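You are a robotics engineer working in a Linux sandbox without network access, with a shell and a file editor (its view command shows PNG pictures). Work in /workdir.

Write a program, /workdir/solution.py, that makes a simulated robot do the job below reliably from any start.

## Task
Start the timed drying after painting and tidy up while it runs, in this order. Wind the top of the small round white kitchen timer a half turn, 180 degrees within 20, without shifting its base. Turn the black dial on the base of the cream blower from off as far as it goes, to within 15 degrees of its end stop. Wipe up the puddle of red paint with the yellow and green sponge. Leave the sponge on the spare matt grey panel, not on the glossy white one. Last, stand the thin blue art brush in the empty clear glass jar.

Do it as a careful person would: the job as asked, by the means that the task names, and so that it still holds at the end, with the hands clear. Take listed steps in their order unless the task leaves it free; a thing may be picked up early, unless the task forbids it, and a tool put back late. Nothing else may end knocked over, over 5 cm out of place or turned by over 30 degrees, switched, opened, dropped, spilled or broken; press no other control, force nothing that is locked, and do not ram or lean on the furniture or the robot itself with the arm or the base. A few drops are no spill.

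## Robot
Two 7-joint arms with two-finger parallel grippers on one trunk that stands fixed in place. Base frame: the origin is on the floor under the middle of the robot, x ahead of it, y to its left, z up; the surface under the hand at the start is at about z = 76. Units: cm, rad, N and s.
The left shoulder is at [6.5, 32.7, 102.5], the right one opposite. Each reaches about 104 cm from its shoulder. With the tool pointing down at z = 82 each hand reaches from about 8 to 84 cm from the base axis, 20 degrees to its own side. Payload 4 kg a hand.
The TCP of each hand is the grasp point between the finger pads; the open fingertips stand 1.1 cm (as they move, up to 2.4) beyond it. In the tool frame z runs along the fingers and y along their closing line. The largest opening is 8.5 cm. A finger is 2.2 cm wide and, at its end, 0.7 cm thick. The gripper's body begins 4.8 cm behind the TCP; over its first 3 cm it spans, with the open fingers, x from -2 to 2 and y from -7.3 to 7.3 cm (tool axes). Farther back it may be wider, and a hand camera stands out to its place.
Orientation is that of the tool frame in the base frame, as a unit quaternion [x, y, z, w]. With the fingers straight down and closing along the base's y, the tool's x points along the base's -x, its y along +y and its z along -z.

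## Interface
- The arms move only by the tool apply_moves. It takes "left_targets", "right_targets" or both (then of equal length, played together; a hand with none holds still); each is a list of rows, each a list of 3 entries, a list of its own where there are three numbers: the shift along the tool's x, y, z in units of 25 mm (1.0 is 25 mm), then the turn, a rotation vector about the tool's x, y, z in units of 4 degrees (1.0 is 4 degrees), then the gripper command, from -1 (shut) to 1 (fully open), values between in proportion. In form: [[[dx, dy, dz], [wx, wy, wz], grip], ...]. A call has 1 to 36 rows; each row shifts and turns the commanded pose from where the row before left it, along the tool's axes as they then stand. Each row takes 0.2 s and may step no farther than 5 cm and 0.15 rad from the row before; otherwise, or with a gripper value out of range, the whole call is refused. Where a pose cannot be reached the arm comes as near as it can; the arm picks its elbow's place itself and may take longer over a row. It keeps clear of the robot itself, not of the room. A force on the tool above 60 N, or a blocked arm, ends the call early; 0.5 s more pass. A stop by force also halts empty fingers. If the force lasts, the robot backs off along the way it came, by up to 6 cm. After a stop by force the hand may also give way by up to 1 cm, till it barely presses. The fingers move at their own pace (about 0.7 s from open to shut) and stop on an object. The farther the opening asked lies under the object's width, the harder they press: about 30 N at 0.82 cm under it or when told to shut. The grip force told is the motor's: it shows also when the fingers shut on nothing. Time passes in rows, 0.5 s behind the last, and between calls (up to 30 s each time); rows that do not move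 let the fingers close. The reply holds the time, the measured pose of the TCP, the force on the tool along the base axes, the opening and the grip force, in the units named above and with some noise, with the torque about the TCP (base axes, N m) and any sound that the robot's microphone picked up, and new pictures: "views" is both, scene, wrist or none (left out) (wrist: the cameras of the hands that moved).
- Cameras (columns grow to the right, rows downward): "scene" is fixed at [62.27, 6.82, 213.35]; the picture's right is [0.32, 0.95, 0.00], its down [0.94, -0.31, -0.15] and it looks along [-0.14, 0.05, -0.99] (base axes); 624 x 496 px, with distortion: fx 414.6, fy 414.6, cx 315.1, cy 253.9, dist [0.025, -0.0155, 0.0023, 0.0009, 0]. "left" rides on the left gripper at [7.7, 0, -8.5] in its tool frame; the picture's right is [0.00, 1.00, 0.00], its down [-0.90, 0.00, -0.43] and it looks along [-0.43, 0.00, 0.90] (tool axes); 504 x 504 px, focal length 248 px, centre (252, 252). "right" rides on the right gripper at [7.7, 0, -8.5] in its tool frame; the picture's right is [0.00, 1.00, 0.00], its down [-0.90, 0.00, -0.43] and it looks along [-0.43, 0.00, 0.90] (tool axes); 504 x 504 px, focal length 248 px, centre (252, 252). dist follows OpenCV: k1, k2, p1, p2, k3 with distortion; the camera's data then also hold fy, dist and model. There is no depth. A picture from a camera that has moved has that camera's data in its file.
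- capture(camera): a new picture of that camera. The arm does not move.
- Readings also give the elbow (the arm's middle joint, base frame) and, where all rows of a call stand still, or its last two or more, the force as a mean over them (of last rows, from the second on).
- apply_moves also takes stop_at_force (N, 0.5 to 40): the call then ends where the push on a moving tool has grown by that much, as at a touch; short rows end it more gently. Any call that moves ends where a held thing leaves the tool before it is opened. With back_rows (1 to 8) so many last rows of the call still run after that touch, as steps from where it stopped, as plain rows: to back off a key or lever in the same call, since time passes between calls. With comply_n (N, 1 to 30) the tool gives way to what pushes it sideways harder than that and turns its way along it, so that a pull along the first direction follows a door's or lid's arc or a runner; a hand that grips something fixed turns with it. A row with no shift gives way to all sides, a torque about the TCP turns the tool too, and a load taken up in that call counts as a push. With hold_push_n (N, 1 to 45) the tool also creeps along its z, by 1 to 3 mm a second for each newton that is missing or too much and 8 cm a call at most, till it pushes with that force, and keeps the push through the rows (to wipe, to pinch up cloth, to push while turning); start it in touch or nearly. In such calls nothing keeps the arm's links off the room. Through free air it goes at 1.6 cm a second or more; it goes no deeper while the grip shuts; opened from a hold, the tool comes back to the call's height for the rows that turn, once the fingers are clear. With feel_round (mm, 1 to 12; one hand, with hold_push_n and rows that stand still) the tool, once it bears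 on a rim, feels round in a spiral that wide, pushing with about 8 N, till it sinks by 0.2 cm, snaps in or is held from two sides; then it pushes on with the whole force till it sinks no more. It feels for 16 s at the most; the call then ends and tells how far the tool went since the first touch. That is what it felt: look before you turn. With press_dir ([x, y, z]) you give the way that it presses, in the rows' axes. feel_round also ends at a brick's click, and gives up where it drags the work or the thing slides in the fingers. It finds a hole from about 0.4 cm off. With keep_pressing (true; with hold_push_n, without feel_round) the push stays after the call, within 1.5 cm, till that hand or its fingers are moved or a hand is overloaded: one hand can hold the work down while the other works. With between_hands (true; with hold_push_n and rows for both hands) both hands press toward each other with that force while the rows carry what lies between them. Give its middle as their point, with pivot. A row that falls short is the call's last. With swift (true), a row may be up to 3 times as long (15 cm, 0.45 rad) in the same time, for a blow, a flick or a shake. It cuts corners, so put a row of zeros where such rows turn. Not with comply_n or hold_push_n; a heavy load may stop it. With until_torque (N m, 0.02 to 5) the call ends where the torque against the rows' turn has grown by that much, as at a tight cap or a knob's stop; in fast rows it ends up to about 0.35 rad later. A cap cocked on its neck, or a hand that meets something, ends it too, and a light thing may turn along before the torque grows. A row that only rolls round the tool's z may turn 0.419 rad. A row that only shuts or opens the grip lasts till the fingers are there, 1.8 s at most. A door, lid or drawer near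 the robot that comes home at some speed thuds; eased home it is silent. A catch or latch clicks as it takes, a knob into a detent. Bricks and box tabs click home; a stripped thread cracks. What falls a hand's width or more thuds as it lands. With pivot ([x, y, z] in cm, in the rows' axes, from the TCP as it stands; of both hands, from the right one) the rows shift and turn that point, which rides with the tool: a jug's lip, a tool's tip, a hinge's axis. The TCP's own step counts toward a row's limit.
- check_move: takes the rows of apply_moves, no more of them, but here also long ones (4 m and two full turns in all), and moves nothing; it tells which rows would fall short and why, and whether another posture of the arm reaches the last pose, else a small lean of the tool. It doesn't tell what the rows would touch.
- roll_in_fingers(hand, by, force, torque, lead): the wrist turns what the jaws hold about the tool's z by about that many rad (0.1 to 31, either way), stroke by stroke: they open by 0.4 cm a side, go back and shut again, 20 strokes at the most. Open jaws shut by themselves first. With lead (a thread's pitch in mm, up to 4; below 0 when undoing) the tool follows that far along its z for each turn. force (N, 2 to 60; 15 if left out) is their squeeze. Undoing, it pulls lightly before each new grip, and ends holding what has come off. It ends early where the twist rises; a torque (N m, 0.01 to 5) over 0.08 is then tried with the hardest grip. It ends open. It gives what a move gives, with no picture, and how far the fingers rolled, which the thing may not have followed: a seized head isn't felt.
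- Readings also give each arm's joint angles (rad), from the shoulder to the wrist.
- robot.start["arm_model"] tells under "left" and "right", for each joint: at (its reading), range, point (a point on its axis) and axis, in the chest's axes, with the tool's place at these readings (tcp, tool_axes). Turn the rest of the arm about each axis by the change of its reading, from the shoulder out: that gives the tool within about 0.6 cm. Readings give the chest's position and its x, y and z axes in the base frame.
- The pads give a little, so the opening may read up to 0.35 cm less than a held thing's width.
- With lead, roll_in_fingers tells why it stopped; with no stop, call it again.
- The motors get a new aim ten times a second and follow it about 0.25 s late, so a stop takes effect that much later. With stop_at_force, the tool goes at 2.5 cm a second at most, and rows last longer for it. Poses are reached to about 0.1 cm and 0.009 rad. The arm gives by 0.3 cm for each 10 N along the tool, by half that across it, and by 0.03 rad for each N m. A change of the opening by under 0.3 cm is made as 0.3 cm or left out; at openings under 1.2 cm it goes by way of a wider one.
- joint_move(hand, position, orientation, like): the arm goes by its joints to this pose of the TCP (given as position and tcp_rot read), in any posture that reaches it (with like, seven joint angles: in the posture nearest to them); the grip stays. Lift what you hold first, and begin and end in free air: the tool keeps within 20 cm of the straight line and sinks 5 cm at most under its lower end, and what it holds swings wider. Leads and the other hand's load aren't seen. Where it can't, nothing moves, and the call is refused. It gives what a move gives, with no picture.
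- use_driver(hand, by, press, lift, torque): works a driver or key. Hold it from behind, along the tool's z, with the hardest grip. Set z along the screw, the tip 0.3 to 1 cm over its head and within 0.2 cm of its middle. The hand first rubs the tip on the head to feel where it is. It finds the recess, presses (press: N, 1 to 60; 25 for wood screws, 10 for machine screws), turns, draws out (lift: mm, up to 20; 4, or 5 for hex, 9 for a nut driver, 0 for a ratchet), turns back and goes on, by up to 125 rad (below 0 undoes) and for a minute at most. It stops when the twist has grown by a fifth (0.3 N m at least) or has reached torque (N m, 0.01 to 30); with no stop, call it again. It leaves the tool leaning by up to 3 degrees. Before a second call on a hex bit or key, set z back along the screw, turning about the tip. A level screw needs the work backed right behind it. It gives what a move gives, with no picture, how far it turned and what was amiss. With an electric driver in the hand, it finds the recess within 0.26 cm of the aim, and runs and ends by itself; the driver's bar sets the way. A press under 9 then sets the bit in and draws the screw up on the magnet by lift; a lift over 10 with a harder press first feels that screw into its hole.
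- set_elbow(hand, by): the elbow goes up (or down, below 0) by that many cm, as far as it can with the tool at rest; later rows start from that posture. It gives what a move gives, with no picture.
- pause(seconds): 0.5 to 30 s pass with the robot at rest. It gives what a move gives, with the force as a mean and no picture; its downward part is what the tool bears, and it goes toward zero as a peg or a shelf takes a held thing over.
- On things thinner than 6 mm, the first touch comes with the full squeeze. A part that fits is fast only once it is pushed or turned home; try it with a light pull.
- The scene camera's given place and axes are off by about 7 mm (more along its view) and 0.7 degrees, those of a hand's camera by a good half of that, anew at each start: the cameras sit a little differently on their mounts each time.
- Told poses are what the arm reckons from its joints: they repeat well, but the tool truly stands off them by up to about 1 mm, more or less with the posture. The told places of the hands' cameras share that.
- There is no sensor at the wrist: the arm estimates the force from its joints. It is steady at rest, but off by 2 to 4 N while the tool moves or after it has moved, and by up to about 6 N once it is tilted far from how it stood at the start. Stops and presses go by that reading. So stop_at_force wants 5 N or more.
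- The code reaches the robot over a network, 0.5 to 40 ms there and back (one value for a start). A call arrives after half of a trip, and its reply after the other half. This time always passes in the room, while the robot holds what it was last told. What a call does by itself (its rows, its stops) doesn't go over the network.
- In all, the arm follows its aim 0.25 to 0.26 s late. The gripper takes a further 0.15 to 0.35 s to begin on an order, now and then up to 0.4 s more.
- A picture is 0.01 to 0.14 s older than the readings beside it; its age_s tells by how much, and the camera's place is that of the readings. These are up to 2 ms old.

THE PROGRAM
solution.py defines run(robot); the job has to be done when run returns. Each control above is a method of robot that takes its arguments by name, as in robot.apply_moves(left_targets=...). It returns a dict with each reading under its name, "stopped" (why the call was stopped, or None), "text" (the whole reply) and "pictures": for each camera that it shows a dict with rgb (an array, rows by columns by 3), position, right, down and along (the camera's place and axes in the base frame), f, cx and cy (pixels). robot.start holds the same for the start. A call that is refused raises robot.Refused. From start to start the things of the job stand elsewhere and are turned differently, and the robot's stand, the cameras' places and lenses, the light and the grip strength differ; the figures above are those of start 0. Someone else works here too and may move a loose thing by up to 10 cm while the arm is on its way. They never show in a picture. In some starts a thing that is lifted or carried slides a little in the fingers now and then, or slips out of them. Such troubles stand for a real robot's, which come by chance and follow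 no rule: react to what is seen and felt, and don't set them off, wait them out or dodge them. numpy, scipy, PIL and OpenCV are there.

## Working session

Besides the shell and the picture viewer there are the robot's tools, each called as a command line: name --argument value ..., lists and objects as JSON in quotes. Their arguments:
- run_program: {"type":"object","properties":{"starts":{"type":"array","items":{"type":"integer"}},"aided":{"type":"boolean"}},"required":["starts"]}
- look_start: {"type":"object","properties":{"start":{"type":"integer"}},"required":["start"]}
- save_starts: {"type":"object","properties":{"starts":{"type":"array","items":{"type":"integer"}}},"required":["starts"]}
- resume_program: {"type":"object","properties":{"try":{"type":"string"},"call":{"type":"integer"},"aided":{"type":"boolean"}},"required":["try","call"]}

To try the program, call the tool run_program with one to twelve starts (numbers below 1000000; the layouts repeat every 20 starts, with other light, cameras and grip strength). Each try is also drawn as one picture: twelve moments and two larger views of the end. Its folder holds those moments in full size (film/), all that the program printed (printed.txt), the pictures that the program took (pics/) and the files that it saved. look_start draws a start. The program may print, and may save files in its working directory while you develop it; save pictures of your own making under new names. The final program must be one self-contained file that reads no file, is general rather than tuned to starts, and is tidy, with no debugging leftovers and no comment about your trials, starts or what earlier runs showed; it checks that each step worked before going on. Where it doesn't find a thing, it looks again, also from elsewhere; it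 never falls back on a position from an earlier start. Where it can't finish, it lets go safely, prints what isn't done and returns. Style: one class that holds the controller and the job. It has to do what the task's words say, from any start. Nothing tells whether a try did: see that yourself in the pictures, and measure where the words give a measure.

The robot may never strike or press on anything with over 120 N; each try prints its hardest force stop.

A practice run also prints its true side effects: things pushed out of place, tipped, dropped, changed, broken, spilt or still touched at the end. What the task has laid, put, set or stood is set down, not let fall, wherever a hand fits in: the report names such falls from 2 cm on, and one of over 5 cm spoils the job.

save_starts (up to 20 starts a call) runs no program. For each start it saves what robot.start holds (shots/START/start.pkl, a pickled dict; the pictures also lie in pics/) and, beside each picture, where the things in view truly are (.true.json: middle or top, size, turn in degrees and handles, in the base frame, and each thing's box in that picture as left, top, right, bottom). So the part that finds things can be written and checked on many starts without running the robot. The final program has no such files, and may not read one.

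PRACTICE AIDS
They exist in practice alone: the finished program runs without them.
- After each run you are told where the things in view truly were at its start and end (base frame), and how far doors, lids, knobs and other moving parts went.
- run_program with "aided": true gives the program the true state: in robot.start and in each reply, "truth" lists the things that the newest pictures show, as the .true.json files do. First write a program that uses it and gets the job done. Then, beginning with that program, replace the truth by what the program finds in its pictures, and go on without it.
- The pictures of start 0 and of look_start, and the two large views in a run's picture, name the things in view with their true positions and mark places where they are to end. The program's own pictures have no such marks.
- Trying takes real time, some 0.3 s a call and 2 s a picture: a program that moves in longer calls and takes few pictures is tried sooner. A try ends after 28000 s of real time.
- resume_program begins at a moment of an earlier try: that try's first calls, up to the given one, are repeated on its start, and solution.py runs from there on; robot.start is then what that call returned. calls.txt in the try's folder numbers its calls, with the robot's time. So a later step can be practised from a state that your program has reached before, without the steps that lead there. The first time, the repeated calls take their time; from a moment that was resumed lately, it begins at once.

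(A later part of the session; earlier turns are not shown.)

```bash
cd /workdir; tmp/L 020_start31 'STEP wind' | grep -v LOOK | head -80; cat src/d_job.py
```

```text
STEP wind_timer 55.4
 t=79.7 l n=13 p=[59.99 23.34 95.03] h=21.8 t=-0.0 F=[0.5, 0.2, 0.0] w=8.51 g=0.0 
 t=80.4 l n=1 p=[59.98 23.36 95.06] h=21.8 t=0.1 F=[0.5, 0.1, 0.1] w=8.51 g=0.1 
 SPOT timer v11 [59.95 23.29] s=0.91 h=0 err [-0.25 0.09]
 t=82.0 l n=5 p=[59.97 23.35 86.68] h=21.9 t=-0.2 F=[0.2, 0.3, 0.3] w=8.51 g=0.1 
 SPOT timer v12 [60.02 23.29] s=0.86 h=0 err [-0.18 0.09]
 t=82.7 l n=1 p=[60.05 23.29 86.69] h=21.9 t=-0.2 F=[-0.6, -0.3, 0.1] w=8.51 g=0.1 
 t=85.2 l n=10 p=[60.07 23.27 82.2 ] h=21.9 t=0.2 F=[0.2, -0.6, 0.6] w=8.51 g=0.0 {'stop_at_force': 6} 
 SPOT timer v13 [59.8 23.21] s=0.79 h=0 err [-0.4 0.01]
 t=86.2 l n=2 p=[59.79 23.21 82.14] h=21.9 t=0.2 F=[0.9, -0.3, 0.9] w=8.51 g=0.1 
 t=87.1 l n=2 p=[59.81 23.2 82.26] h=21.9 t=-0.4 F=[0.1, 0.6, 0.0] w=8.51 g=0.1 
 t=88.9 l n=1 p=[59.81 23.19 82.31] h=21.9 t=-0.4 F=[-0.4, 1.0, -0.2] w=6.22 g=19.7 
 t=90.4 l n=5 p=[59.98 23.18 81.54] h=21.9 t=0.5 F=[-2.1, 0.6, 16.0] w=6.22 g=19.8 
 t=91.3 l n=2 p=[60.02 23.21 81.24] h=21.9 t=0.6 F=[-2.4, 0.0, 16.8] w=6.22 g=20.0 
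 t=92.2 l n=2 p=[60.02 23.19 81.05] h=21.9 t=0.8 F=[-1.3, -0.1, 19.4] w=6.22 g=19.7 
 t=94.7 l n=10 p=[60.25 22.86 81.01] h=-43.9 t=0.9 F=[4.2, -3.2, 16.0] w=6.22 g=19.5 
 t=96.2 l n=4 p=[59.77 23.28 82.11] h=-44.0 t=-0.1 F=[0.3, 0.4, 0.4] w=6.22 g=19.1 
 t=97.5 l n=1 p=[59.77 23.3 82.23] h=-44.0 t=-0.1 F=[0.5, 0.2, 0.0] w=8.47 g=0.1 
 t=100.0 l n=10 p=[59.76 23.26 82.21] h=22.0 t=0.2 F=[1.4, 0.2, 0.4] w=8.47 g=0.1 
 t=101.8 l n=1 p=[59.78 23.32 82.24] h=22.0 t=0.1 F=[1.1, 0.0, 2.1] w=6.14 g=19.9 
 t=103.3 l n=5 p=[60.1 23.15 81.5 ] h=22.0 t=0.9 F=[0.4, 1.8, 16.5] w=6.1 g=19.8 
 t=104.2 l n=2 p=[60.09 23.14 81.22] h=21.9 t=0.9 F=[0.0, 1.8, 16.7] w=6.1 g=19.8 
 t=105.1 l n=2 p=[60.11 23.16 81.06] h=22.0 t=0.9 F=[-0.2, 1.7, 19.6] w=6.1 g=19.1 
 t=107.6 l n=10 p=[60.25 22.84 81. ] h=-43.8 t=0.9 F=[2.2, 0.1, 17.8] w=6.1 g=19.0 
 t=108.9 l n=4 p=[59.78 23.13 82.12] h=-44.0 t=0.0 F=[0.4, 0.7, -2.2] w=6.1 g=19.2 
 t=110.2 l n=1 p=[59.79 23.12 82.14] h=-44.0 t=0.0 F=[0.3, 0.8, -0.5] w=8.51 g=0.0 
 t=112.7 l n=10 p=[59.79 23.18 82.2 ] h=21.8 t=-0.1 F=[0.6, 0.0, -0.7] w=8.51 g=0.1 
 t=114.5 l n=1 p=[59.81 23.12 82.21] h=21.9 t=-0.1 F=[0.4, 0.5, 1.8] w=6.22 g=18.9 
 t=116.0 l n=5 p=[60.05 23.15 81.42] h=21.7 t=0.7 F=[-0.6, 0.5, 17.1] w=6.22 g=20.1 
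 t=116.9 l n=2 p=[60.1 23.15 81.09] h=21.8 t=0.6 F=[-0.8, 1.0, 16.8] w=6.14 g=19.6 
 t=117.8 l n=2 p=[60.1 23.15 81.08] h=21.7 t=0.7 F=[-2.6, 1.5, 22.3] w=6.14 g=19.3 
 t=120.1 l n=9 p=[60.2 23. 81.08] h=-40.9 t=0.8 F=[1.5, -0.2, 17.9] w=6.14 g=19.5 
 t=121.4 l n=4 p=[59.8 23.21 82.06] h=-41.1 t=-0.1 F=[0.4, 1.2, -3.2] w=6.14 g=19.3 
 t=122.5 l n=1 p=[59.81 23.21 82.14] h=-41.1 t=0.0 F=[0.5, 1.1, -0.9] w=8.51 g=0.0 
 t=124.0 l n=5 p=[59.75 23.18 95.2 ] h=-41.1 t=0.0 F=[1.1, 1.7, -0.3] w=8.51 g=0.0 
 SPOT timer v14 [58.95 22.74] s=0.91 h=0 err [-0.05 0.14]
END wind_timer True 124.0 cpu 0.4 wound 195.0 dialled False
    # ------------------------------------------------------------------ finding

    def snap(self, hand):
        return self.make_view(hand, self.robot.capture(camera=hand)["pictures"][hand])

    def look(self, hand):
        return self.balance(self.snap(hand))

    def spot(self, name, view, near=None, half=None):
        """Seek a thing in a view, round a place or all over the table, and remember where it is.

        Less evidence will do for a thing that is just where it is expected.
        """
        middle, reach = (near, half) if half else ((70 if name == "dial" else 52, 0), (32, 80))
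        found = getattr(self, "see_" + name)(view, middle, reach)
        if not found:
            return None
        doubt = 0 if not half else 0.45 if self.apart(found["place"], near) < 2 else 0.2
        if found["score"] < SURE[name] * (1 - doubt):
            return None
        self.known[name] = found
        return found

    def viewpoints(self, hand):
        """Poses to look from; the first five cover the table between them, the near edge included."""
        side = 1 if hand == "left" else -1
        return [(np.array([x, side * y, TABLE + z], float), side * heading, tilt)
                for x, y, z, heading, tilt in ((42, 36, 36, 0, 0), (64, 22, 30, -10, 50), (58, 12, 34, 0, 32),
                                               (40, 10, 30, 0, 0), (25, 22, 32, -90, 0), (25, 46, 32, -90, 0),
                                               (38, 54, 34, 0, 0), (38, 24, 26, -60, 10), (66, 4, 26, -15, 35))]

    def survey(self):
        """Bring both arms into a known posture, calibrate their cameras and look the table over."""
        for hand in HANDS:
            position, axes = self.pose(hand)
            way = axes.T @ (self.viewpoints(hand)[0][0] - position)
            count = int(np.linalg.norm(way) / 4) + 1
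            self.grip[hand] = 1.0
            self.play(hand, [(way / count, np.zeros(3))] * count)
        for hand in HANDS:
            self.swing(hand, *self.viewpoints(hand)[0])
        views = []
        for hand in reversed(HANDS):
            own = []
            for pose in self.viewpoints(hand)[4::-1]:
                self.travel(hand, *pose)
                own.append(self.snap(hand))
            self.learn_tint(hand, own)
            own = [self.balance(view) for view in own]
            spare = self.viewpoints(hand)[5:]
            while self.calibrate(hand, own) < 0.18 and spare:
                self.travel(hand, *spare.pop())
                own.append(self.look(hand))
            self.go_home(hand)
            views += own
        for name in SURE:
            found = [self.spot(name, view) for view in views]
            if any(found):
                self.known[name] = max(filter(None, found), key=lambda thing: thing["score"])
        for name in SURE:
            self.seek(name)

    def seek(self, name):
        """If a thing's place isn't known, the empty hands look for it from one viewpoint after another."""
        for poses in (slice(0, 1), slice(1, None)):
            for hand in HANDS:
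                if name not in self.known and hand not in self.taken_from:
                    for pose in self.viewpoints(hand)[poses]:
                        self.travel(hand, *pose)
                        if self.spot(name, self.look(hand)):
                            break
                    self.go_home(hand)

    def find(self, name):
        self.seek(name)
        self.check(name in self.known, f"the {name} can't be found")
        return self.known[name]

    def look_down(self, hand, name):
        """Look at a thing from above, and forget its place if it isn't about there any more."""
        place = self.find(name)["place"]
        self.travel(hand, self.level(place, 28), 0, 4)
        view = self.look(hand)
        if not self.spot(name, view, place, 12):
            del self.known[name]
        return view

    def close_in(self, name, plan, tolerance):
        """Put open fingers round a thing, looking at every stage, since it may be moved meanwhile.

        The plan gives the hand, the grasp pose and the opening for a thing as seen.
        """
        for _ in range(6):
            thing = self.find(name)
            hand, (position, heading, tilt), opening = plan(thing)
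            back = -self.tool_axes(heading, tilt)[:, 2]
            self.go_home(self.other(hand))
            self.travel(hand, position + STAND_OFF * back, heading, tilt)
            self.fingers(hand, opening)
            for distance, leeway, half in ((4.5, 2.5, 14), (0, 1.5, 4), (0, tolerance, 2)):
                seen = self.spot(name, self.look(hand), thing["place"], half)
                if not seen or self.apart(seen["place"], thing["place"]) > leeway:
                    break
                _, (position, new_heading, _), _ = plan(seen, (hand, heading, tilt))
                if abs(new_heading - heading) > 12:
                    break
                thing, heading = seen, self.unwound(hand, position, new_heading)
                if distance or leeway == tolerance:
                    arrived = self.move(hand, (position + distance * back, heading, tilt), step=2.5)
                else:
                    arrived = (self.move(hand, (position + 4.5 * back, heading, tilt), rest=0)
                               and not self.feel_down(hand, position))
                if not arrived:
                    break
            else:
                return hand
            self.move(hand, position + STAND_OFF * back, step=2.5)
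            if not seen:
                self.lift(hand, 14)
                if not self.spot(name, self.look(hand), thing["place"], 25):
                    del self.known[name]
        raise RuntimeError(f"the fingers can't get round the {name}")

    # ------------------------------------------------------------------ timer and dial

    def plan_turn(self, name, position, hands, stroke, tilts, opening):
        """The hand, first heading and tilt that best sweep a stroke about the upright through a place."""
        options = []
        for hand in hands:
            for tilt in tilts:
                for swerve in (0, 10, -10, 20, -20):
                    middle = self.bearing(hand, position) + swerve
                    first = middle + stroke / 2
                    above = self.level(position - STAND_OFF * self.tool_axes(first, tilt)[:, 2], TRAVEL_HEIGHT)
                    ease = min(self.ease(hand, place, heading, tilt, opening, name) for place, heading in
                               ((above, first), (position, first), (position, middle), (position, first - stroke)))
                    options.append((ease, hand, first, tilt))
                    if ease == 1:
                        return options[-1][1:]
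        ease, *stance = max(options)
        self.check(ease > 0, f"the {name} is out of reach")
        return stance

    def plan_timer(self, timer, stance=None):
        position = self.level(timer["place"], TIMER_HEIGHT)
        hands = HANDS if position[1] > 0 else HANDS[::-1]
        hand, heading, tilt = stance or self.plan_turn("timer", position, hands, WINDING / 3,
                                                       (0, 12, 22, 30, 38), FULL_OPENING)
        return hand, (position, heading, tilt), FULL_OPENING

    def wind_timer(self):
        """Wind clockwise in strokes, bearing down so that the table holds the loose base."""
        hand = self.close_in("timer", self.plan_timer, 0.6)
        position, heading, tilt = self.at[hand]
        pressed = position - tilt / 70 * self.direction(self.bearing(hand, position))
        while self.wound < WINDING - 6:
            stroke = min(WINDING / 3 + 1, WINDING - self.wound)
            self.check(self.move(hand, (position, heading, tilt)), "the hand met something at the timer")
            idle = self.force(hand)[2]
            self.fingers(hand, 0)
            self.check(abs(self.opening(hand) - 2 * TIMER_RADIUS) < 0.5, "the timer isn't in the fingers")
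            for depth in (1.7, 2.0, 2.3, 2.6):
                self.move(hand, pressed - depth * UP, step=0.5, pressing=True)
                if self.force(hand)[2] - idle > 19:
                    break
            self.check(self.force(hand)[2] - idle > 10, "the timer's base isn't held down")
            whole = self.move(hand, (pressed - depth * UP, heading - stroke, tilt), pressing=True)
            self.wound += heading - self.at[hand][1]
            self.move(hand, position, step=0.7, pressing=True, rest=0)
            self.fingers(hand, FULL_OPENING)
            self.check(whole, "the hand met something while winding")
        self.move(hand, position + 4 * UP, position - STAND_OFF * self.pose(hand)[1][:, 2])
        seen = self.spot("timer", self.look(hand), position, 5)
        self.check(seen and self.apart(seen["place"], position) < 1.5, "the timer's base did not stay put")

    def plan_dial(self, dial, stance=None):
        """From the front and low, for the blower's head hangs close over the dial."""
        position = self.level(dial["place"], DIAL_HEIGHT + 0.4)
        if not stance:
            back = (dial["heading"] if self.dial_off is None else self.dial_off) - DIAL_RANGE / 2
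            behind, left, height = HEAD_FACE
            face = self.level(position + behind * self.direction(back) + left * self.direction(back + 90), height)
            self.blower_head = face, self.tool_axes(back, HEAD_PITCH)[:, 0]
            stance = self.plan_turn("dial", position, HANDS, DIAL_STROKE, range(48, 70, 4), DIAL_OPENING)
        return stance[0], (position, *stance[1:]), DIAL_OPENING

    def dialled(self):
        return self.wrap(self.dial_off - self.known["dial"]["heading"])

    def turn_dial(self):
        """Turn clockwise in strokes until the pointer goes no farther."""
        hand = self.close_in("dial", self.plan_dial, 0.6)
        position, heading, tilt = self.at[hand]
        if self.dial_off is None:
            self.dial_off = self.known["dial"]["heading"]
        try:
            for _ in range(6):
                before = self.dialled()
                stroke = np.clip(DIAL_RANGE + 6 - before, 12, DIAL_STROKE)
                self.fingers(hand, 0)
                self.check(abs(self.opening(hand) - 2 * DIAL_RADIUS) < 0.6, "the dial isn't in the fingers")
                self.move(hand, (position, heading - stroke, tilt), turn=5, pressing=True)
                self.fingers(hand, DIAL_OPENING)
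                self.move(hand, (position, heading, tilt))
                self.check(self.spot("dial", self.look(hand), position, 1.5), "the dial went out of sight")
                if self.dialled() > DIAL_RANGE * (0.85 if self.dialled() - before < stroke / 2 else 1.14):
                    break
            else:
                raise RuntimeError("the dial did not come to its stop")
        finally:
            self.fingers(hand, DIAL_OPENING)
            self.move(hand, position - STAND_OFF * self.pose(hand)[1][:, 2], step=3)
        self.go_home(hand)

    # ------------------------------------------------------------------ sponge

    def plan_sponge(self, sponge, stance=None):
        """From above, across its width."""
        position = self.level(sponge["place"], SPONGE_HEIGHT + self.ground(sponge["place"]))
        if stance:
            hand, heading, tilt = stance
            return hand, (position, heading + self.wrap(sponge["heading"] - heading, 180), tilt), FULL_OPENING
        hand = "left" if self.find("panel")["place"][1] > 0 else "right"
        headings = self.wrap(sponge["heading"] + np.array([0, 180]))
        heading = max(headings, key=lambda h: self.ease(hand, position, h, 0, FULL_OPENING) - abs(h) / 1000)
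        return hand, (position, heading, 0), FULL_OPENING

    def on_panel(self, points, margin):
        panel = self.find("panel")
        axes = np.array([self.direction(panel["heading"] + turn) for turn in (0, 90)])
        return np.all(abs((points - panel["place"]) @ axes.T) < np.array(PANEL_SIZE) / 2 - margin, axis=-1)
< truncated lines 270-361 >
...ew = self.look(hand)
        puddle = self.spot("puddle", view, puddle["place"], 12) or puddle
        if "jar" in self.known:
            self.spot("jar", view, self.known["jar"]["place"], 12)
        obstacles, paint = self.obstacles(view, puddle), puddle["outline"]
        hand = self.take_sponge()
        for _ in range(4):
            heading, (a, b, c, d) = self.plan_wipe(hand, paint, obstacles)
            self.carry_sponge(hand, a, heading)
            idle = self.force(hand)[2]
            self.move(hand, a + 0.5 * UP, step=1.5, rest=0)
            for depth in (0.35, 0.55, 0.75):
                self.move(hand, a - depth * UP, step=0.4, pressing=True, rest=2)
                if self.force(hand)[2] - idle > 5:
                    break
            path = [corner - depth * UP for corner in (b, c, d, a, b, d, c, a)]
            self.check(self.move(hand, *path, step=1.8, pressing=True), "the wipe was cut short")
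            self.lift(hand, CARRY_GAP + depth)
            view = self.carry_sponge(hand, *self.plan_peering(hand, puddle["place"]))
            paint = self.paint_left(view, puddle)
            if len(paint) == 0:
                return
        raise RuntimeError("some paint is still on the table")

    def paint_left(self, view, puddle):
        """The places where red still shows on the table, in and round the puddle's outline."""
        patch, points = self.rectify(view, puddle["place"], 10, 0.2)
        near = cv2.fillConvexPoly(np.zeros(patch.shape[:2], np.uint8),
                                  np.int32((puddle["outline"] - points[0, 0])[:, 1::-1] / 0.2), 1)
        red = np.uint8(self.colours(patch)["red"] > 0.1) & cv2.dilate(near, np.ones((15, 15)))
        return points[cv2.erode(red, np.ones((2, 2))) > 0]

    def put_sponge_away(self):
        hand, panel = self.take_sponge(), self.find("panel")["place"]
        if not self.panel_stayed(self.carry_sponge(hand, *self.plan_peering(hand, panel))):
            self.lift(hand, 14)
            if not self.spot("panel", self.check_sponge(hand), panel, 20):
                del self.known["panel"]
            panel = self.find("panel")["place"]
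        heading, outward = self.at[hand][1], self.direction(self.bearing(hand, panel))
        places = [self.level(panel + shift * outward, SPONGE_HEIGHT + PANEL_HEIGHT - 0.2) for shift in range(3)]
        place = max(places, key=lambda each: min(self.posture(hand, each, heading, 0)[1], 0.08))
        self.carry_sponge(hand, place, heading)
        self.feel_down(hand, place)
        self.fingers(hand, FULL_OPENING)
        del self.taken_from[hand], self.known["sponge"]
        self.lift(hand, 16)
        view = self.look(hand)
        self.spot("panel", view, panel, 14)
        self.spot("sponge", view, place, 14)
        self.check(self.on_panel(self.find("sponge")["place"], 3.5), "the sponge isn't on the panel")
        self.go_home(hand)

    # ------------------------------------------------------------------ brush

    def plan_brush(self, brush, stance=None):
        """By the thick of the handle, the camera over the bristles, leaning only to clear the jar."""
        def grasp(tilt):
            reach = PAD_REACH - 0.05
            place = brush["foot"] + (BRUSH_GRIP - reach * np.sin(np.radians(tilt))) * brush["way"]
            return self.level(place, 0.1 + reach * np.cos(np.radians(tilt)) + abs(np.sin(np.radians(tilt))))

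        if stance:
            hand, heading, tilt = stance
            return hand, (grasp(tilt), heading + self.wrap(brush["heading"] - heading), tilt), 3.5
        hands = HANDS if brush["place"][1] > -5 else HANDS[::-1]
        options = []
        for hand in hands:
            for tilt in (0, 8, 16, 24, -12):
                ease = self.ease(hand, grasp(tilt), brush["heading"], tilt, 3.5)
                options.append((min(ease, 0.2), hand == hands[0], ease - abs(tilt) / 60, hand, tilt))
        *_, hand, tilt = max(options)
        return hand, (grasp(tilt), brush["heading"], tilt), 3.5

    def brush_pose(self, held, jar, heading, out, height):
        """The tool pose that sets the held brush's foot this far out from the jar's axis and this high."""
        foot, way = held
        tilt = min(90 - BRUSH_LEAN + np.degrees(np.arctan2(way[2], way[0])), 88)
        place = self.level(jar["place"] + out * self.direction(heading), height)
        return place - self.tool_axes(heading, tilt) @ foot, heading, tilt

    def plan_standing(self, hand, held, jar):
        """The side from which the hand comes to the jar, and the pose from which the other hand watches it."""
        watcher, sides = self.other(hand), range(-180, 180, 15)
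        posts = [(self.level(jar["place"] + 19 * self.direction(side), 30), side, -28) for side in sides]
        wrists = [self.hand_balls(*post, FULL_OPENING)[0][:, 0].min() for post in posts]
        posts = [(min(self.ease(watcher, *post, FULL_OPENING), (wrist - DECK_FRONT + 4) / 10), post)
                 for post, wrist in zip(posts, wrists)]
        options = []
        for heading in sides:
            poses = [self.brush_pose(held, jar, heading, *foot) for foot in (FOOT_OVER_JAR, FOOT_IN_JAR)]
            poses.append((poses[1][0] - 10 * self.tool_axes(*poses[1][1:])[:, 2], *poses[1][1:]))
            joints, rooms = zip(*(self.posture(hand, *pose) for pose in poses))
            room = min(*rooms, 0.5, *(self.clearance(*pose, 4.0, "jar") / 5 for pose in poses))
            room -= abs(self.unwound(hand, jar["place"], heading) - self.at[hand][1]) / 2000
            for ease, post in posts:
                ahead, across, _ = self.direction(post[1] - heading)
                ease = min(ease, (self.arms_apart(hand, joints[0], post) - 12) / 6)
                if room > -0.1 and ease > 0 and abs(across) > 0.55:
                    behind_jar = jar["place"] - 12 * self.direction(post[1])
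                    sight = abs(across) + ahead / 3 + self.ramp(behind_jar[0], DECK_FRONT, DECK_FRONT + 8) / 2
                    repeats = sum((heading == tried[0]) + (post[1] == tried[1]) for tried in self.sides_tried)
                    options.append((room + ease / 5 + sight / 10 - repeats / 8, heading, post))
        self.check(options, "the jar is out of reach")
        _, heading, post = max(options, key=lambda option: option[0])
        self.sides_tried.append((heading, post[1]))
        return self.unwound(hand, jar["place"], heading), post

    def arms_apart(self, hand, joints, post):
        """How far an arm and its brush stay from the other hand on that one's way to a pose."""
        tcp, _, points, _ = self.forward(hand, joints)
        corners = [points[1], points[3], points[5], tcp, tcp - BRUSH_GRIP * UP]
        arm = np.concatenate([np.linspace(a, b, 8) for a, b in zip(corners, corners[1:])])
        way = np.linspace(self.at[self.other(hand)][0], post[0], 8)
        middles = np.concatenate([self.hand_balls(*post, FULL_OPENING)[0], way, way + 25 * UP])
        return np.linalg.norm(middles[:, None] - arm, axis=2).min()

    def watch(self, hand, held):
        """The jar, and the brush's foot and way in the tool's axes, as the other hand sees them."""
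        view = self.look(self.other(hand))
        position, axes = self.pose(hand)
        brush, held = self.see_brush(view, position, 9, axes.T[::2], position + axes @ held[0]), None
        if (brush and brush["score"] > 0.5 * SURE["brush"]
                and np.linalg.norm(np.cross(brush["foot"] - position, brush["way"])) < PAD_REACH + 0.8):
            held = axes.T @ (brush["foot"] - position), axes.T @ brush["way"]
        return self.spot("jar", view, self.known["jar"]["place"], 13), held

    def check_brush(self, hand):
        self.check(0.3 < self.opening(hand) < 1.4, "the brush isn't in the fingers")

    def carry_brush(self, hand, position, heading, tilt):
        """Go high over the table; in a wide turn the hand is upright, which keeps the wrist off the trunk."""
        height = FOOT_OVER_JAR[1] + BRUSH_GRIP
        start, old_heading, _ = self.at[hand]
        if abs(self.unwound(hand, position, heading) - old_heading) > 45:
            self.travel(hand, self.level(start, max(height, start[2] - TABLE)), old_heading, 0)
            self.travel(hand, self.level(position, height), heading, 0)
        self.travel(hand, position, heading, tilt, height)

    def take_brush(self):
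        hand = self.close_in("brush", self.plan_brush, 0.7)
        self.taken_from[hand] = self.at[hand]
        position, axes = self.pose(hand)
        brush = self.known.pop("brush")
        self.fingers(hand, 0)
        self.check_brush(hand)
        self.lift(hand, 4)
        self.check_brush(hand)
        return hand, (axes.T @ (brush["foot"] - position) * [1, 0, 1], axes.T @ brush["way"] * [1, 0, 1])

    def aim_brush(self, hand, held):
        """Hold the brush's foot over the jar's mouth.  Returns the hand's heading and how the brush lies in it."""
        watcher, post = self.other(hand), None
        for _ in range(6):
            jar = self.known["jar"]
            if not post:
                self.go_home(watcher)
                heading, post = self.plan_standing(hand, held, jar)
            pose = self.brush_pose(held, jar, heading, *FOOT_OVER_JAR)
            self.carry_brush(hand, *pose)
            self.check_brush(hand)
            self.travel(watcher, *post)
            seen, now_held = self.watch(hand, held)
            self.check_brush(hand)
            held = now_held or held
            if not (seen and now_held) or self.apart(seen["place"], jar["place"]) > 4:
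                post = None
            elif np.linalg.norm(self.brush_pose(held, seen, heading, *FOOT_OVER_JAR)[0] - pose[0]) < 2.5:
                return heading, held
        raise RuntimeError("the brush can't be lined up with the jar")

    def lower_brush(self, hand, held, heading):
        """Lower the brush's foot to the jar's bottom; False if it misses the mouth or the jar is gone."""
        def foot():
            position, axes = self.pose(hand)
            return position + axes @ held[0]

        jar = self.known["jar"]
        self.move(hand, *(self.brush_pose(held, jar, heading, *at) for at in (FOOT_OVER_JAR, FOOT_IN_MOUTH)),
                  step=2, stop_at_force=8)
        self.check_brush(hand)
        seen, held = self.watch(hand, held)
        if not (seen and held and self.apart(foot(), seen["place"]) < JAR_RADIUS - 1):
            return False
        bottom = self.brush_pose(held, seen, heading, *FOOT_IN_JAR)
        self.check(self.clearance(*bottom, 1.0) > 0, "the brush is held too short to reach the jar's bottom")
        self.move(hand, (bottom[0] + 2 * UP, *bottom[1:]), step=2, rest=0, stop_at_force=8)
        self.feel_down(hand, bottom[0])
        self.check_brush(hand)
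        self.spot("jar", self.look(self.other(hand)), seen["place"], 13)
        return self.apart(self.known["jar"]["place"], seen["place"]) < 2 and foot()[2] < TABLE + 3.5

    def guide_brush(self, hand, held):
        for _ in range(3):
            heading, held = self.aim_brush(hand, held)
            if self.lower_brush(hand, held, heading):
                return
            over = self.brush_pose(held, self.known["jar"], heading, *FOOT_OVER_JAR)[0]
            self.lift(hand, over[2] - self.pose(hand)[0][2])
        raise RuntimeError("the brush doesn't go into the jar")

    def stand_brush(self):
        hand = "left" if self.find("jar")["place"][1] > -5 else "right"
        self.go_home(self.other(hand))
        self.look_down(hand, "jar")
        self.find("jar")
        hand, held = self.take_brush()
        try:
            self.guide_brush(hand, held)
        except RuntimeError:
            slid_in = self.opening(hand) < 0.3 and self.apart(self.pose(hand)[0], self.known["jar"]["place"]) < 7
            if not slid_in:
                raise
        self.fingers(hand, 4.0)
        del self.taken_from[hand]
        position, axes = self.pose(hand)
        self.move(hand, position - 10 * axes[:, 2], step=2)
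        self.check(all(self.blue_in_mouth(self.look(each)) for each in HANDS), "the brush doesn't stand in the jar")

    def blue_in_mouth(self, view):
        """Whether the brush's handle crosses the jar's mouth in this view."""
        patch, points = self.rectify(view, self.known["jar"]["place"], JAR_RADIUS + 0.5, 0.1)
        inside = np.linalg.norm(points - self.known["jar"]["place"], axis=2) < JAR_RADIUS + 0.5
        return self.colours(patch)["blue"][inside].sum() * 0.1 ** 2 > 0.5

    # ------------------------------------------------------------------ the whole job

    def let_go(self):
        """Set down what a hand still holds where it was picked up, and clear both hands."""
        for hand in list(self.at):
            if hand not in self.taken_from:
                if self.opening(hand) < FULL_OPENING - 0.3:
                    self.fingers(hand, min(FULL_OPENING, self.opening(hand) + 2.5))
                self.lift(hand, max(0, TABLE + TRAVEL_HEIGHT - self.pose(hand)[0][2]))
                self.go_home(hand)
        for hand, (position, heading, tilt) in list(self.taken_from.items()):
            if self.opening(hand) > 0.3 and self.state[hand + "_grasp_force"] > 1.5:
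                self.lift(hand, max(0, TABLE + JAR_HEIGHT + BRUSH_GRIP + 4 - self.pose(hand)[0][2]))
                self.carry_brush(hand, position + 4 * UP, heading, tilt)
                self.feel_down(hand, position)
                self.fingers(hand, min(FULL_OPENING, 2 * self.opening(hand) + 2))
            del self.taken_from[hand]
            self.lift(hand, 12)
            self.go_home(hand)

    def attempt(self, step, name, tries):
        """Try a step; after a mishap, clear the hands and seek its thing anew."""
        for _ in range(tries):
            try:
                step()
                return True
            except (RuntimeError, self.robot.Refused) as trouble:
                print(f"{step.__name__}: {trouble}")
            try:
                self.let_go()
            except (RuntimeError, self.robot.Refused) as trouble:
                print(f"letting go: {trouble}")
                return False
            self.known.pop(name, None)
        return False

    def run(self):
        steps = [("look the table over", self.survey, None, 2),
                 ("wind the timer", self.wind_timer, "timer", 3),
                 ("turn the blower's dial", self.turn_dial, "dial", 3),
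                 ("wipe up the paint", self.wipe_puddle, "sponge", 6),
                 ("leave the sponge on the grey panel", self.put_sponge_away, "sponge", 6),
                 ("stand the brush in the jar", self.stand_brush, "brush", 7)]
        for number, (_, *step) in enumerate(steps):
            if not self.attempt(*step):
                print("Not done: " + "; ".join(text for text, *_ in steps[number:]))
                return
        print("All done.")


def run(robot):
    Job(robot).run()
```

```bash
cd /workdir; tmp/L 019_start31 'STEP wind' 'STEP turn' | grep -v LOOK | sed -n 8,50p; echo; tmp/L 020_start35 'STEP wind' | grep -v LOOK | sed -n 8,30p; sed -n 1,80p src/a_head.py
```

```text
 t=84.6 l n=10 p=[59.99 23.28 82.2 ] h=21.9 t=-0.1 F=[1.0, -0.8, 0.7] w=8.51 g=0.1 {'stop_at_force': 6} 
 SPOT timer v13 [59.81 23.18] s=0.78 h=0 err [-0.39 -0.02]
 t=85.6 l n=2 p=[59.79 23.26 82.24] h=21.9 t=-0.0 F=[2.0, -0.7, 1.5] w=8.51 g=0.1 
 t=86.5 l n=2 p=[59.86 23.13 82.13] h=21.9 t=-0.0 F=[1.3, 0.2, 0.8] w=8.51 g=0.1 
 t=88.1 l n=1 p=[59.86 23.16 82.22] h=21.9 t=0.2 F=[0.6, 1.7, 2.5] w=6.22 g=19.4 
 t=89.4 l n=4 p=[59.87 23.18 81.92] h=21.9 t=0.8 F=[-0.6, 1.4, 16.6] w=6.22 g=19.8 
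 t=91.9 l n=10 p=[59.93 23.44 81.77] h=-43.7 t=0.4 F=[0.9, 3.0, 14.6] w=6.22 g=19.9 
 t=93.0 l n=2 p=[59.71 23.2 82.07] h=-43.9 t=0.1 F=[-0.5, -0.2, -1.8] w=6.22 g=20.0 
 t=94.3 l n=1 p=[59.72 23.2 82.17] h=-43.9 t=0.1 F=[-0.4, -0.5, -2.3] w=8.51 g=0.2 
 t=96.8 l n=10 p=[59.7 23.18 82.15] h=21.8 t=0.1 F=[0.8, 0.4, 0.0] w=8.51 g=0.1 
 t=98.6 l n=1 p=[59.77 23.17 82.2 ] h=21.8 t=0.2 F=[0.7, -1.2, -0.4] w=6.1 g=20.0 
 t=99.9 l n=4 p=[59.84 23.18 81.93] h=21.9 t=0.3 F=[-1.2, -0.5, 17.0] w=6.1 g=19.5 
 t=102.4 l n=10 p=[59.83 23.15 81.84] h=-43.7 t=0.4 F=[-0.5, 0.6, 14.9] w=6.1 g=19.5 
 t=103.3 l n=2 p=[59.77 23.24 82.07] h=-43.8 t=-0.1 F=[1.8, 1.0, -2.1] w=6.1 g=19.8 
 t=104.4 l n=1 p=[59.78 23.24 82.19] h=-44.3 t=-0.1 F=[0.7, 0.4, -1.2] w=8.51 g=0.0 
 t=106.9 l n=10 p=[59.82 23.19 82.17] h=22.0 t=-0.1 F=[0.1, -0.2, -0.1] w=8.51 g=0.1 
 t=108.5 l n=1 p=[59.78 23.21 82.19] h=22.0 t=-0.1 F=[-1.5, 0.6, 2.7] w=6.22 g=19.9 
 t=109.8 l n=4 p=[59.81 23.2 81.92] h=22.1 t=0.3 F=[-1.7, 1.7, 17.0] w=6.22 g=19.6 
 t=112.1 l n=9 p=[59.79 23.05 81.78] h=-41.2 t=0.3 F=[-2.2, 1.2, 14.8] w=6.22 g=19.7 
 t=113.0 l n=2 p=[59.84 23.15 82.12] h=-41.2 t=-0.2 F=[0.6, 1.3, 0.2] w=6.22 g=19.0 
 t=114.3 l n=1 p=[59.83 23.15 82.21] h=-41.2 t=-0.1 F=[0.2, 0.4, 0.2] w=8.47 g=0.0 
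 t=115.8 l n=5 p=[59.9 23.2 95.19] h=-41.2 t=-0.1 F=[0.7, 0.1, -0.3] w=8.47 g=0.0 
 SPOT timer v14 [59.55 23.29] s=0.90 h=0 err [-0.05 0.09]
END wind_timer True 115.8 cpu 0.4 wound 195.0 dialled False
STEP turn_dial 115.8

 t=83.0 l n=10 p=[77.4 3.58 82.12] h=10.1 t=21.9 F=[-0.3, 1.3, 4.3] w=8.51 g=0.0 {'stop_at_force': 6} 
 SPOT timer v13 [77.39 3.55] s=0.86 h=0 err [0.29 0.05]
 t=83.9 l n=2 p=[77.34 3.58 82.23] h=10.2 t=22.2 F=[-0.2, 1.1, 3.4] w=8.51 g=0.0 
 t=84.9 l n=2 p=[77.35 3.59 82.24] h=9.7 t=21.9 F=[-0.2, 1.5, 2.9] w=8.51 g=0.0 
 t=86.7 l n=1 p=[77.34 3.58 82.27] h=9.7 t=21.9 F=[-0.5, 2.2, 3.2] w=6.16 g=43.8 
 t=88.2 l n=5 p=[77.38 3.55 82.27] h=10.2 t=22.4 F=[-4.6, 3.7, 21.6] w=6.16 g=43.2 
 t=89.1 l n=2 p=[77.38 3.54 82.27] h=10.2 t=22.7 F=[-4.7, 3.7, 24.4] w=6.16 g=43.0 
 t=91.6 l n=10 p=[77.43 3.28 82.29] h=-55.5 t=22.9 F=[-1.2, -1.9, 22.2] w=6.16 g=43.5 
 t=92.7 l n=3 p=[77.43 3.46 82.29] h=-55.5 t=21.9 F=[1.8, -1.4, 2.8] w=6.16 g=43.5 
 t=94.0 l n=1 p=[77.45 3.47 82.16] h=-55.5 t=22.0 F=[1.4, 2.1, 2.2] w=8.51 g=0.1 
 t=96.5 l n=10 p=[77.41 3.48 82.19] h=10.5 t=22.2 F=[-0.7, -0.7, 3.4] w=8.51 g=0.1 
 t=98.3 l n=1 p=[77.39 3.51 82.25] h=10.6 t=22.2 F=[0.7, 1.6, 5.5] w=6.19 g=43.8 
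 t=99.9 l n=5 p=[77.39 3.5 82.24] h=9.8 t=22.2 F=[-1.8, 1.9, 22.1] w=6.19 g=43.5 
 t=100.8 l n=2 p=[77.39 3.5 82.24] h=9.8 t=22.3 F=[-3.3, 2.5, 25.3] w=6.19 g=43.9 
 t=103.3 l n=10 p=[77.39 3.46 82.24] h=-56.1 t=22.8 F=[-1.1, 1.0, 23.9] w=6.19 g=43.8 
 t=104.4 l n=3 p=[77.4 3.48 82.26] h=-56.2 t=22.1 F=[2.8, 0.2, 3.7] w=6.19 g=43.2 
 t=105.5 l n=1 p=[77.45 3.53 82.12] h=-56.2 t=22.1 F=[0.2, -0.3, 1.1] w=8.51 g=0.0 
 t=108.0 l n=10 p=[77.42 3.56 82.2 ] h=9.8 t=21.6 F=[1.8, 1.2, 2.6] w=8.51 g=0.1 
 t=109.8 l n=1 p=[77.37 3.53 82.19] h=9.8 t=21.6 F=[1.4, 1.1, 2.1] w=6.12 g=43.5 
 t=111.3 l n=5 p=[77.38 3.52 82.18] h=9.9 t=22.5 F=[-0.9, 0.3, 19.3] w=6.12 g=43.4 
 t=112.2 l n=2 p=[77.4 3.51 82.17] h=9.9 t=22.6 F=[-2.8, 1.0, 22.4] w=6.12 g=43.3 
 t=114.5 l n=9 p=[77.45 3.5 82.15] h=-52.7 t=23.2 F=[-2.9, -0.1, 22.2] w=6.12 g=43.5 
 t=115.7 l n=3 p=[77.53 3.55 82.19] h=-52.9 t=22.5 F=[1.8, 0.3, 4.3] w=6.12 g=43.7 
"""Wind the timer, turn the blower up, wipe the paint, put the sponge away, stand the brush in the jar.

Lengths are in cm and angles in degrees.  A tool pose is (position, heading, tilt): the hand
camera lies on the heading's side of the tool, and the fingers lean that way by the tilt.
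"""
import cv2
import numpy as np
from scipy.spatial.transform import Rotation

HANDS = ("left", "right")
UP = np.array([0.0, 0.0, 1.0])
TABLE = 76.0
DECK_FRONT, DECK_TOP = 17.0, 90.0   # the robot's own deck, which the arms stand on
FULL_OPENING = 8.5
PAD_REACH = 2.4                     # shut fingertips beyond the TCP

TIMER_RADIUS, TIMER_HEIGHT = 3.1, 6.2
DIAL_RADIUS, DIAL_HEIGHT = 1.38, 6.0
DIAL_RANGE = 100.0                  # the pointer lies along the blower's front-to-back line halfway
HEAD_FACE = (2.1, 4.4, 11.7)        # of the blower's head: behind the dial, left of it, over the table
HEAD_RADIUS, HEAD_PITCH = 6.5, 11.5
SPONGE_SIZE, SPONGE_HEIGHT = (9.0, 6.0), 3.2
PANEL_SIZE, PANEL_HEIGHT = (18.0, 14.0), 0.8
JAR_RADIUS, JAR_HEIGHT = 3.75, 9.5
BRUSH_LENGTH, HANDLE_LENGTH, FERRULE_END = 22.5, 16.5, 19.5

TRAVEL_HEIGHT = 19.0                # of the TCP over the table
STAND_OFF = 13.0                    # of the TCP from a grasp, for the first look
CARRY_GAP = 3.5                     # under the carried sponge
WINDING = 195.0                     # the base creeps a little, and the timer runs down during the job
DIAL_STROKE, DIAL_OPENING = 36.0, 4.4
BRUSH_GRIP = 14.0                   # from the handle's end
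BRUSH_LEAN = 22.0
FOOT_OVER_JAR = (0.0, JAR_HEIGHT + 4.0)     # the brush's foot: out from the jar's axis, and over the table
FOOT_IN_MOUTH = (0.0, JAR_HEIGHT - 2.0)
FOOT_IN_JAR = (-1.8, 0.6)

WASHED_OUT = 250                    # a colour channel this bright tells no more

# The score that a thing needs when it is sought all over the table.
SURE = {"timer": 0.72, "dial": 0.63, "puddle": 25.0, "sponge": 0.72, "panel": 0.69, "jar": 0.92, "brush": 0.7}


class Job:
```

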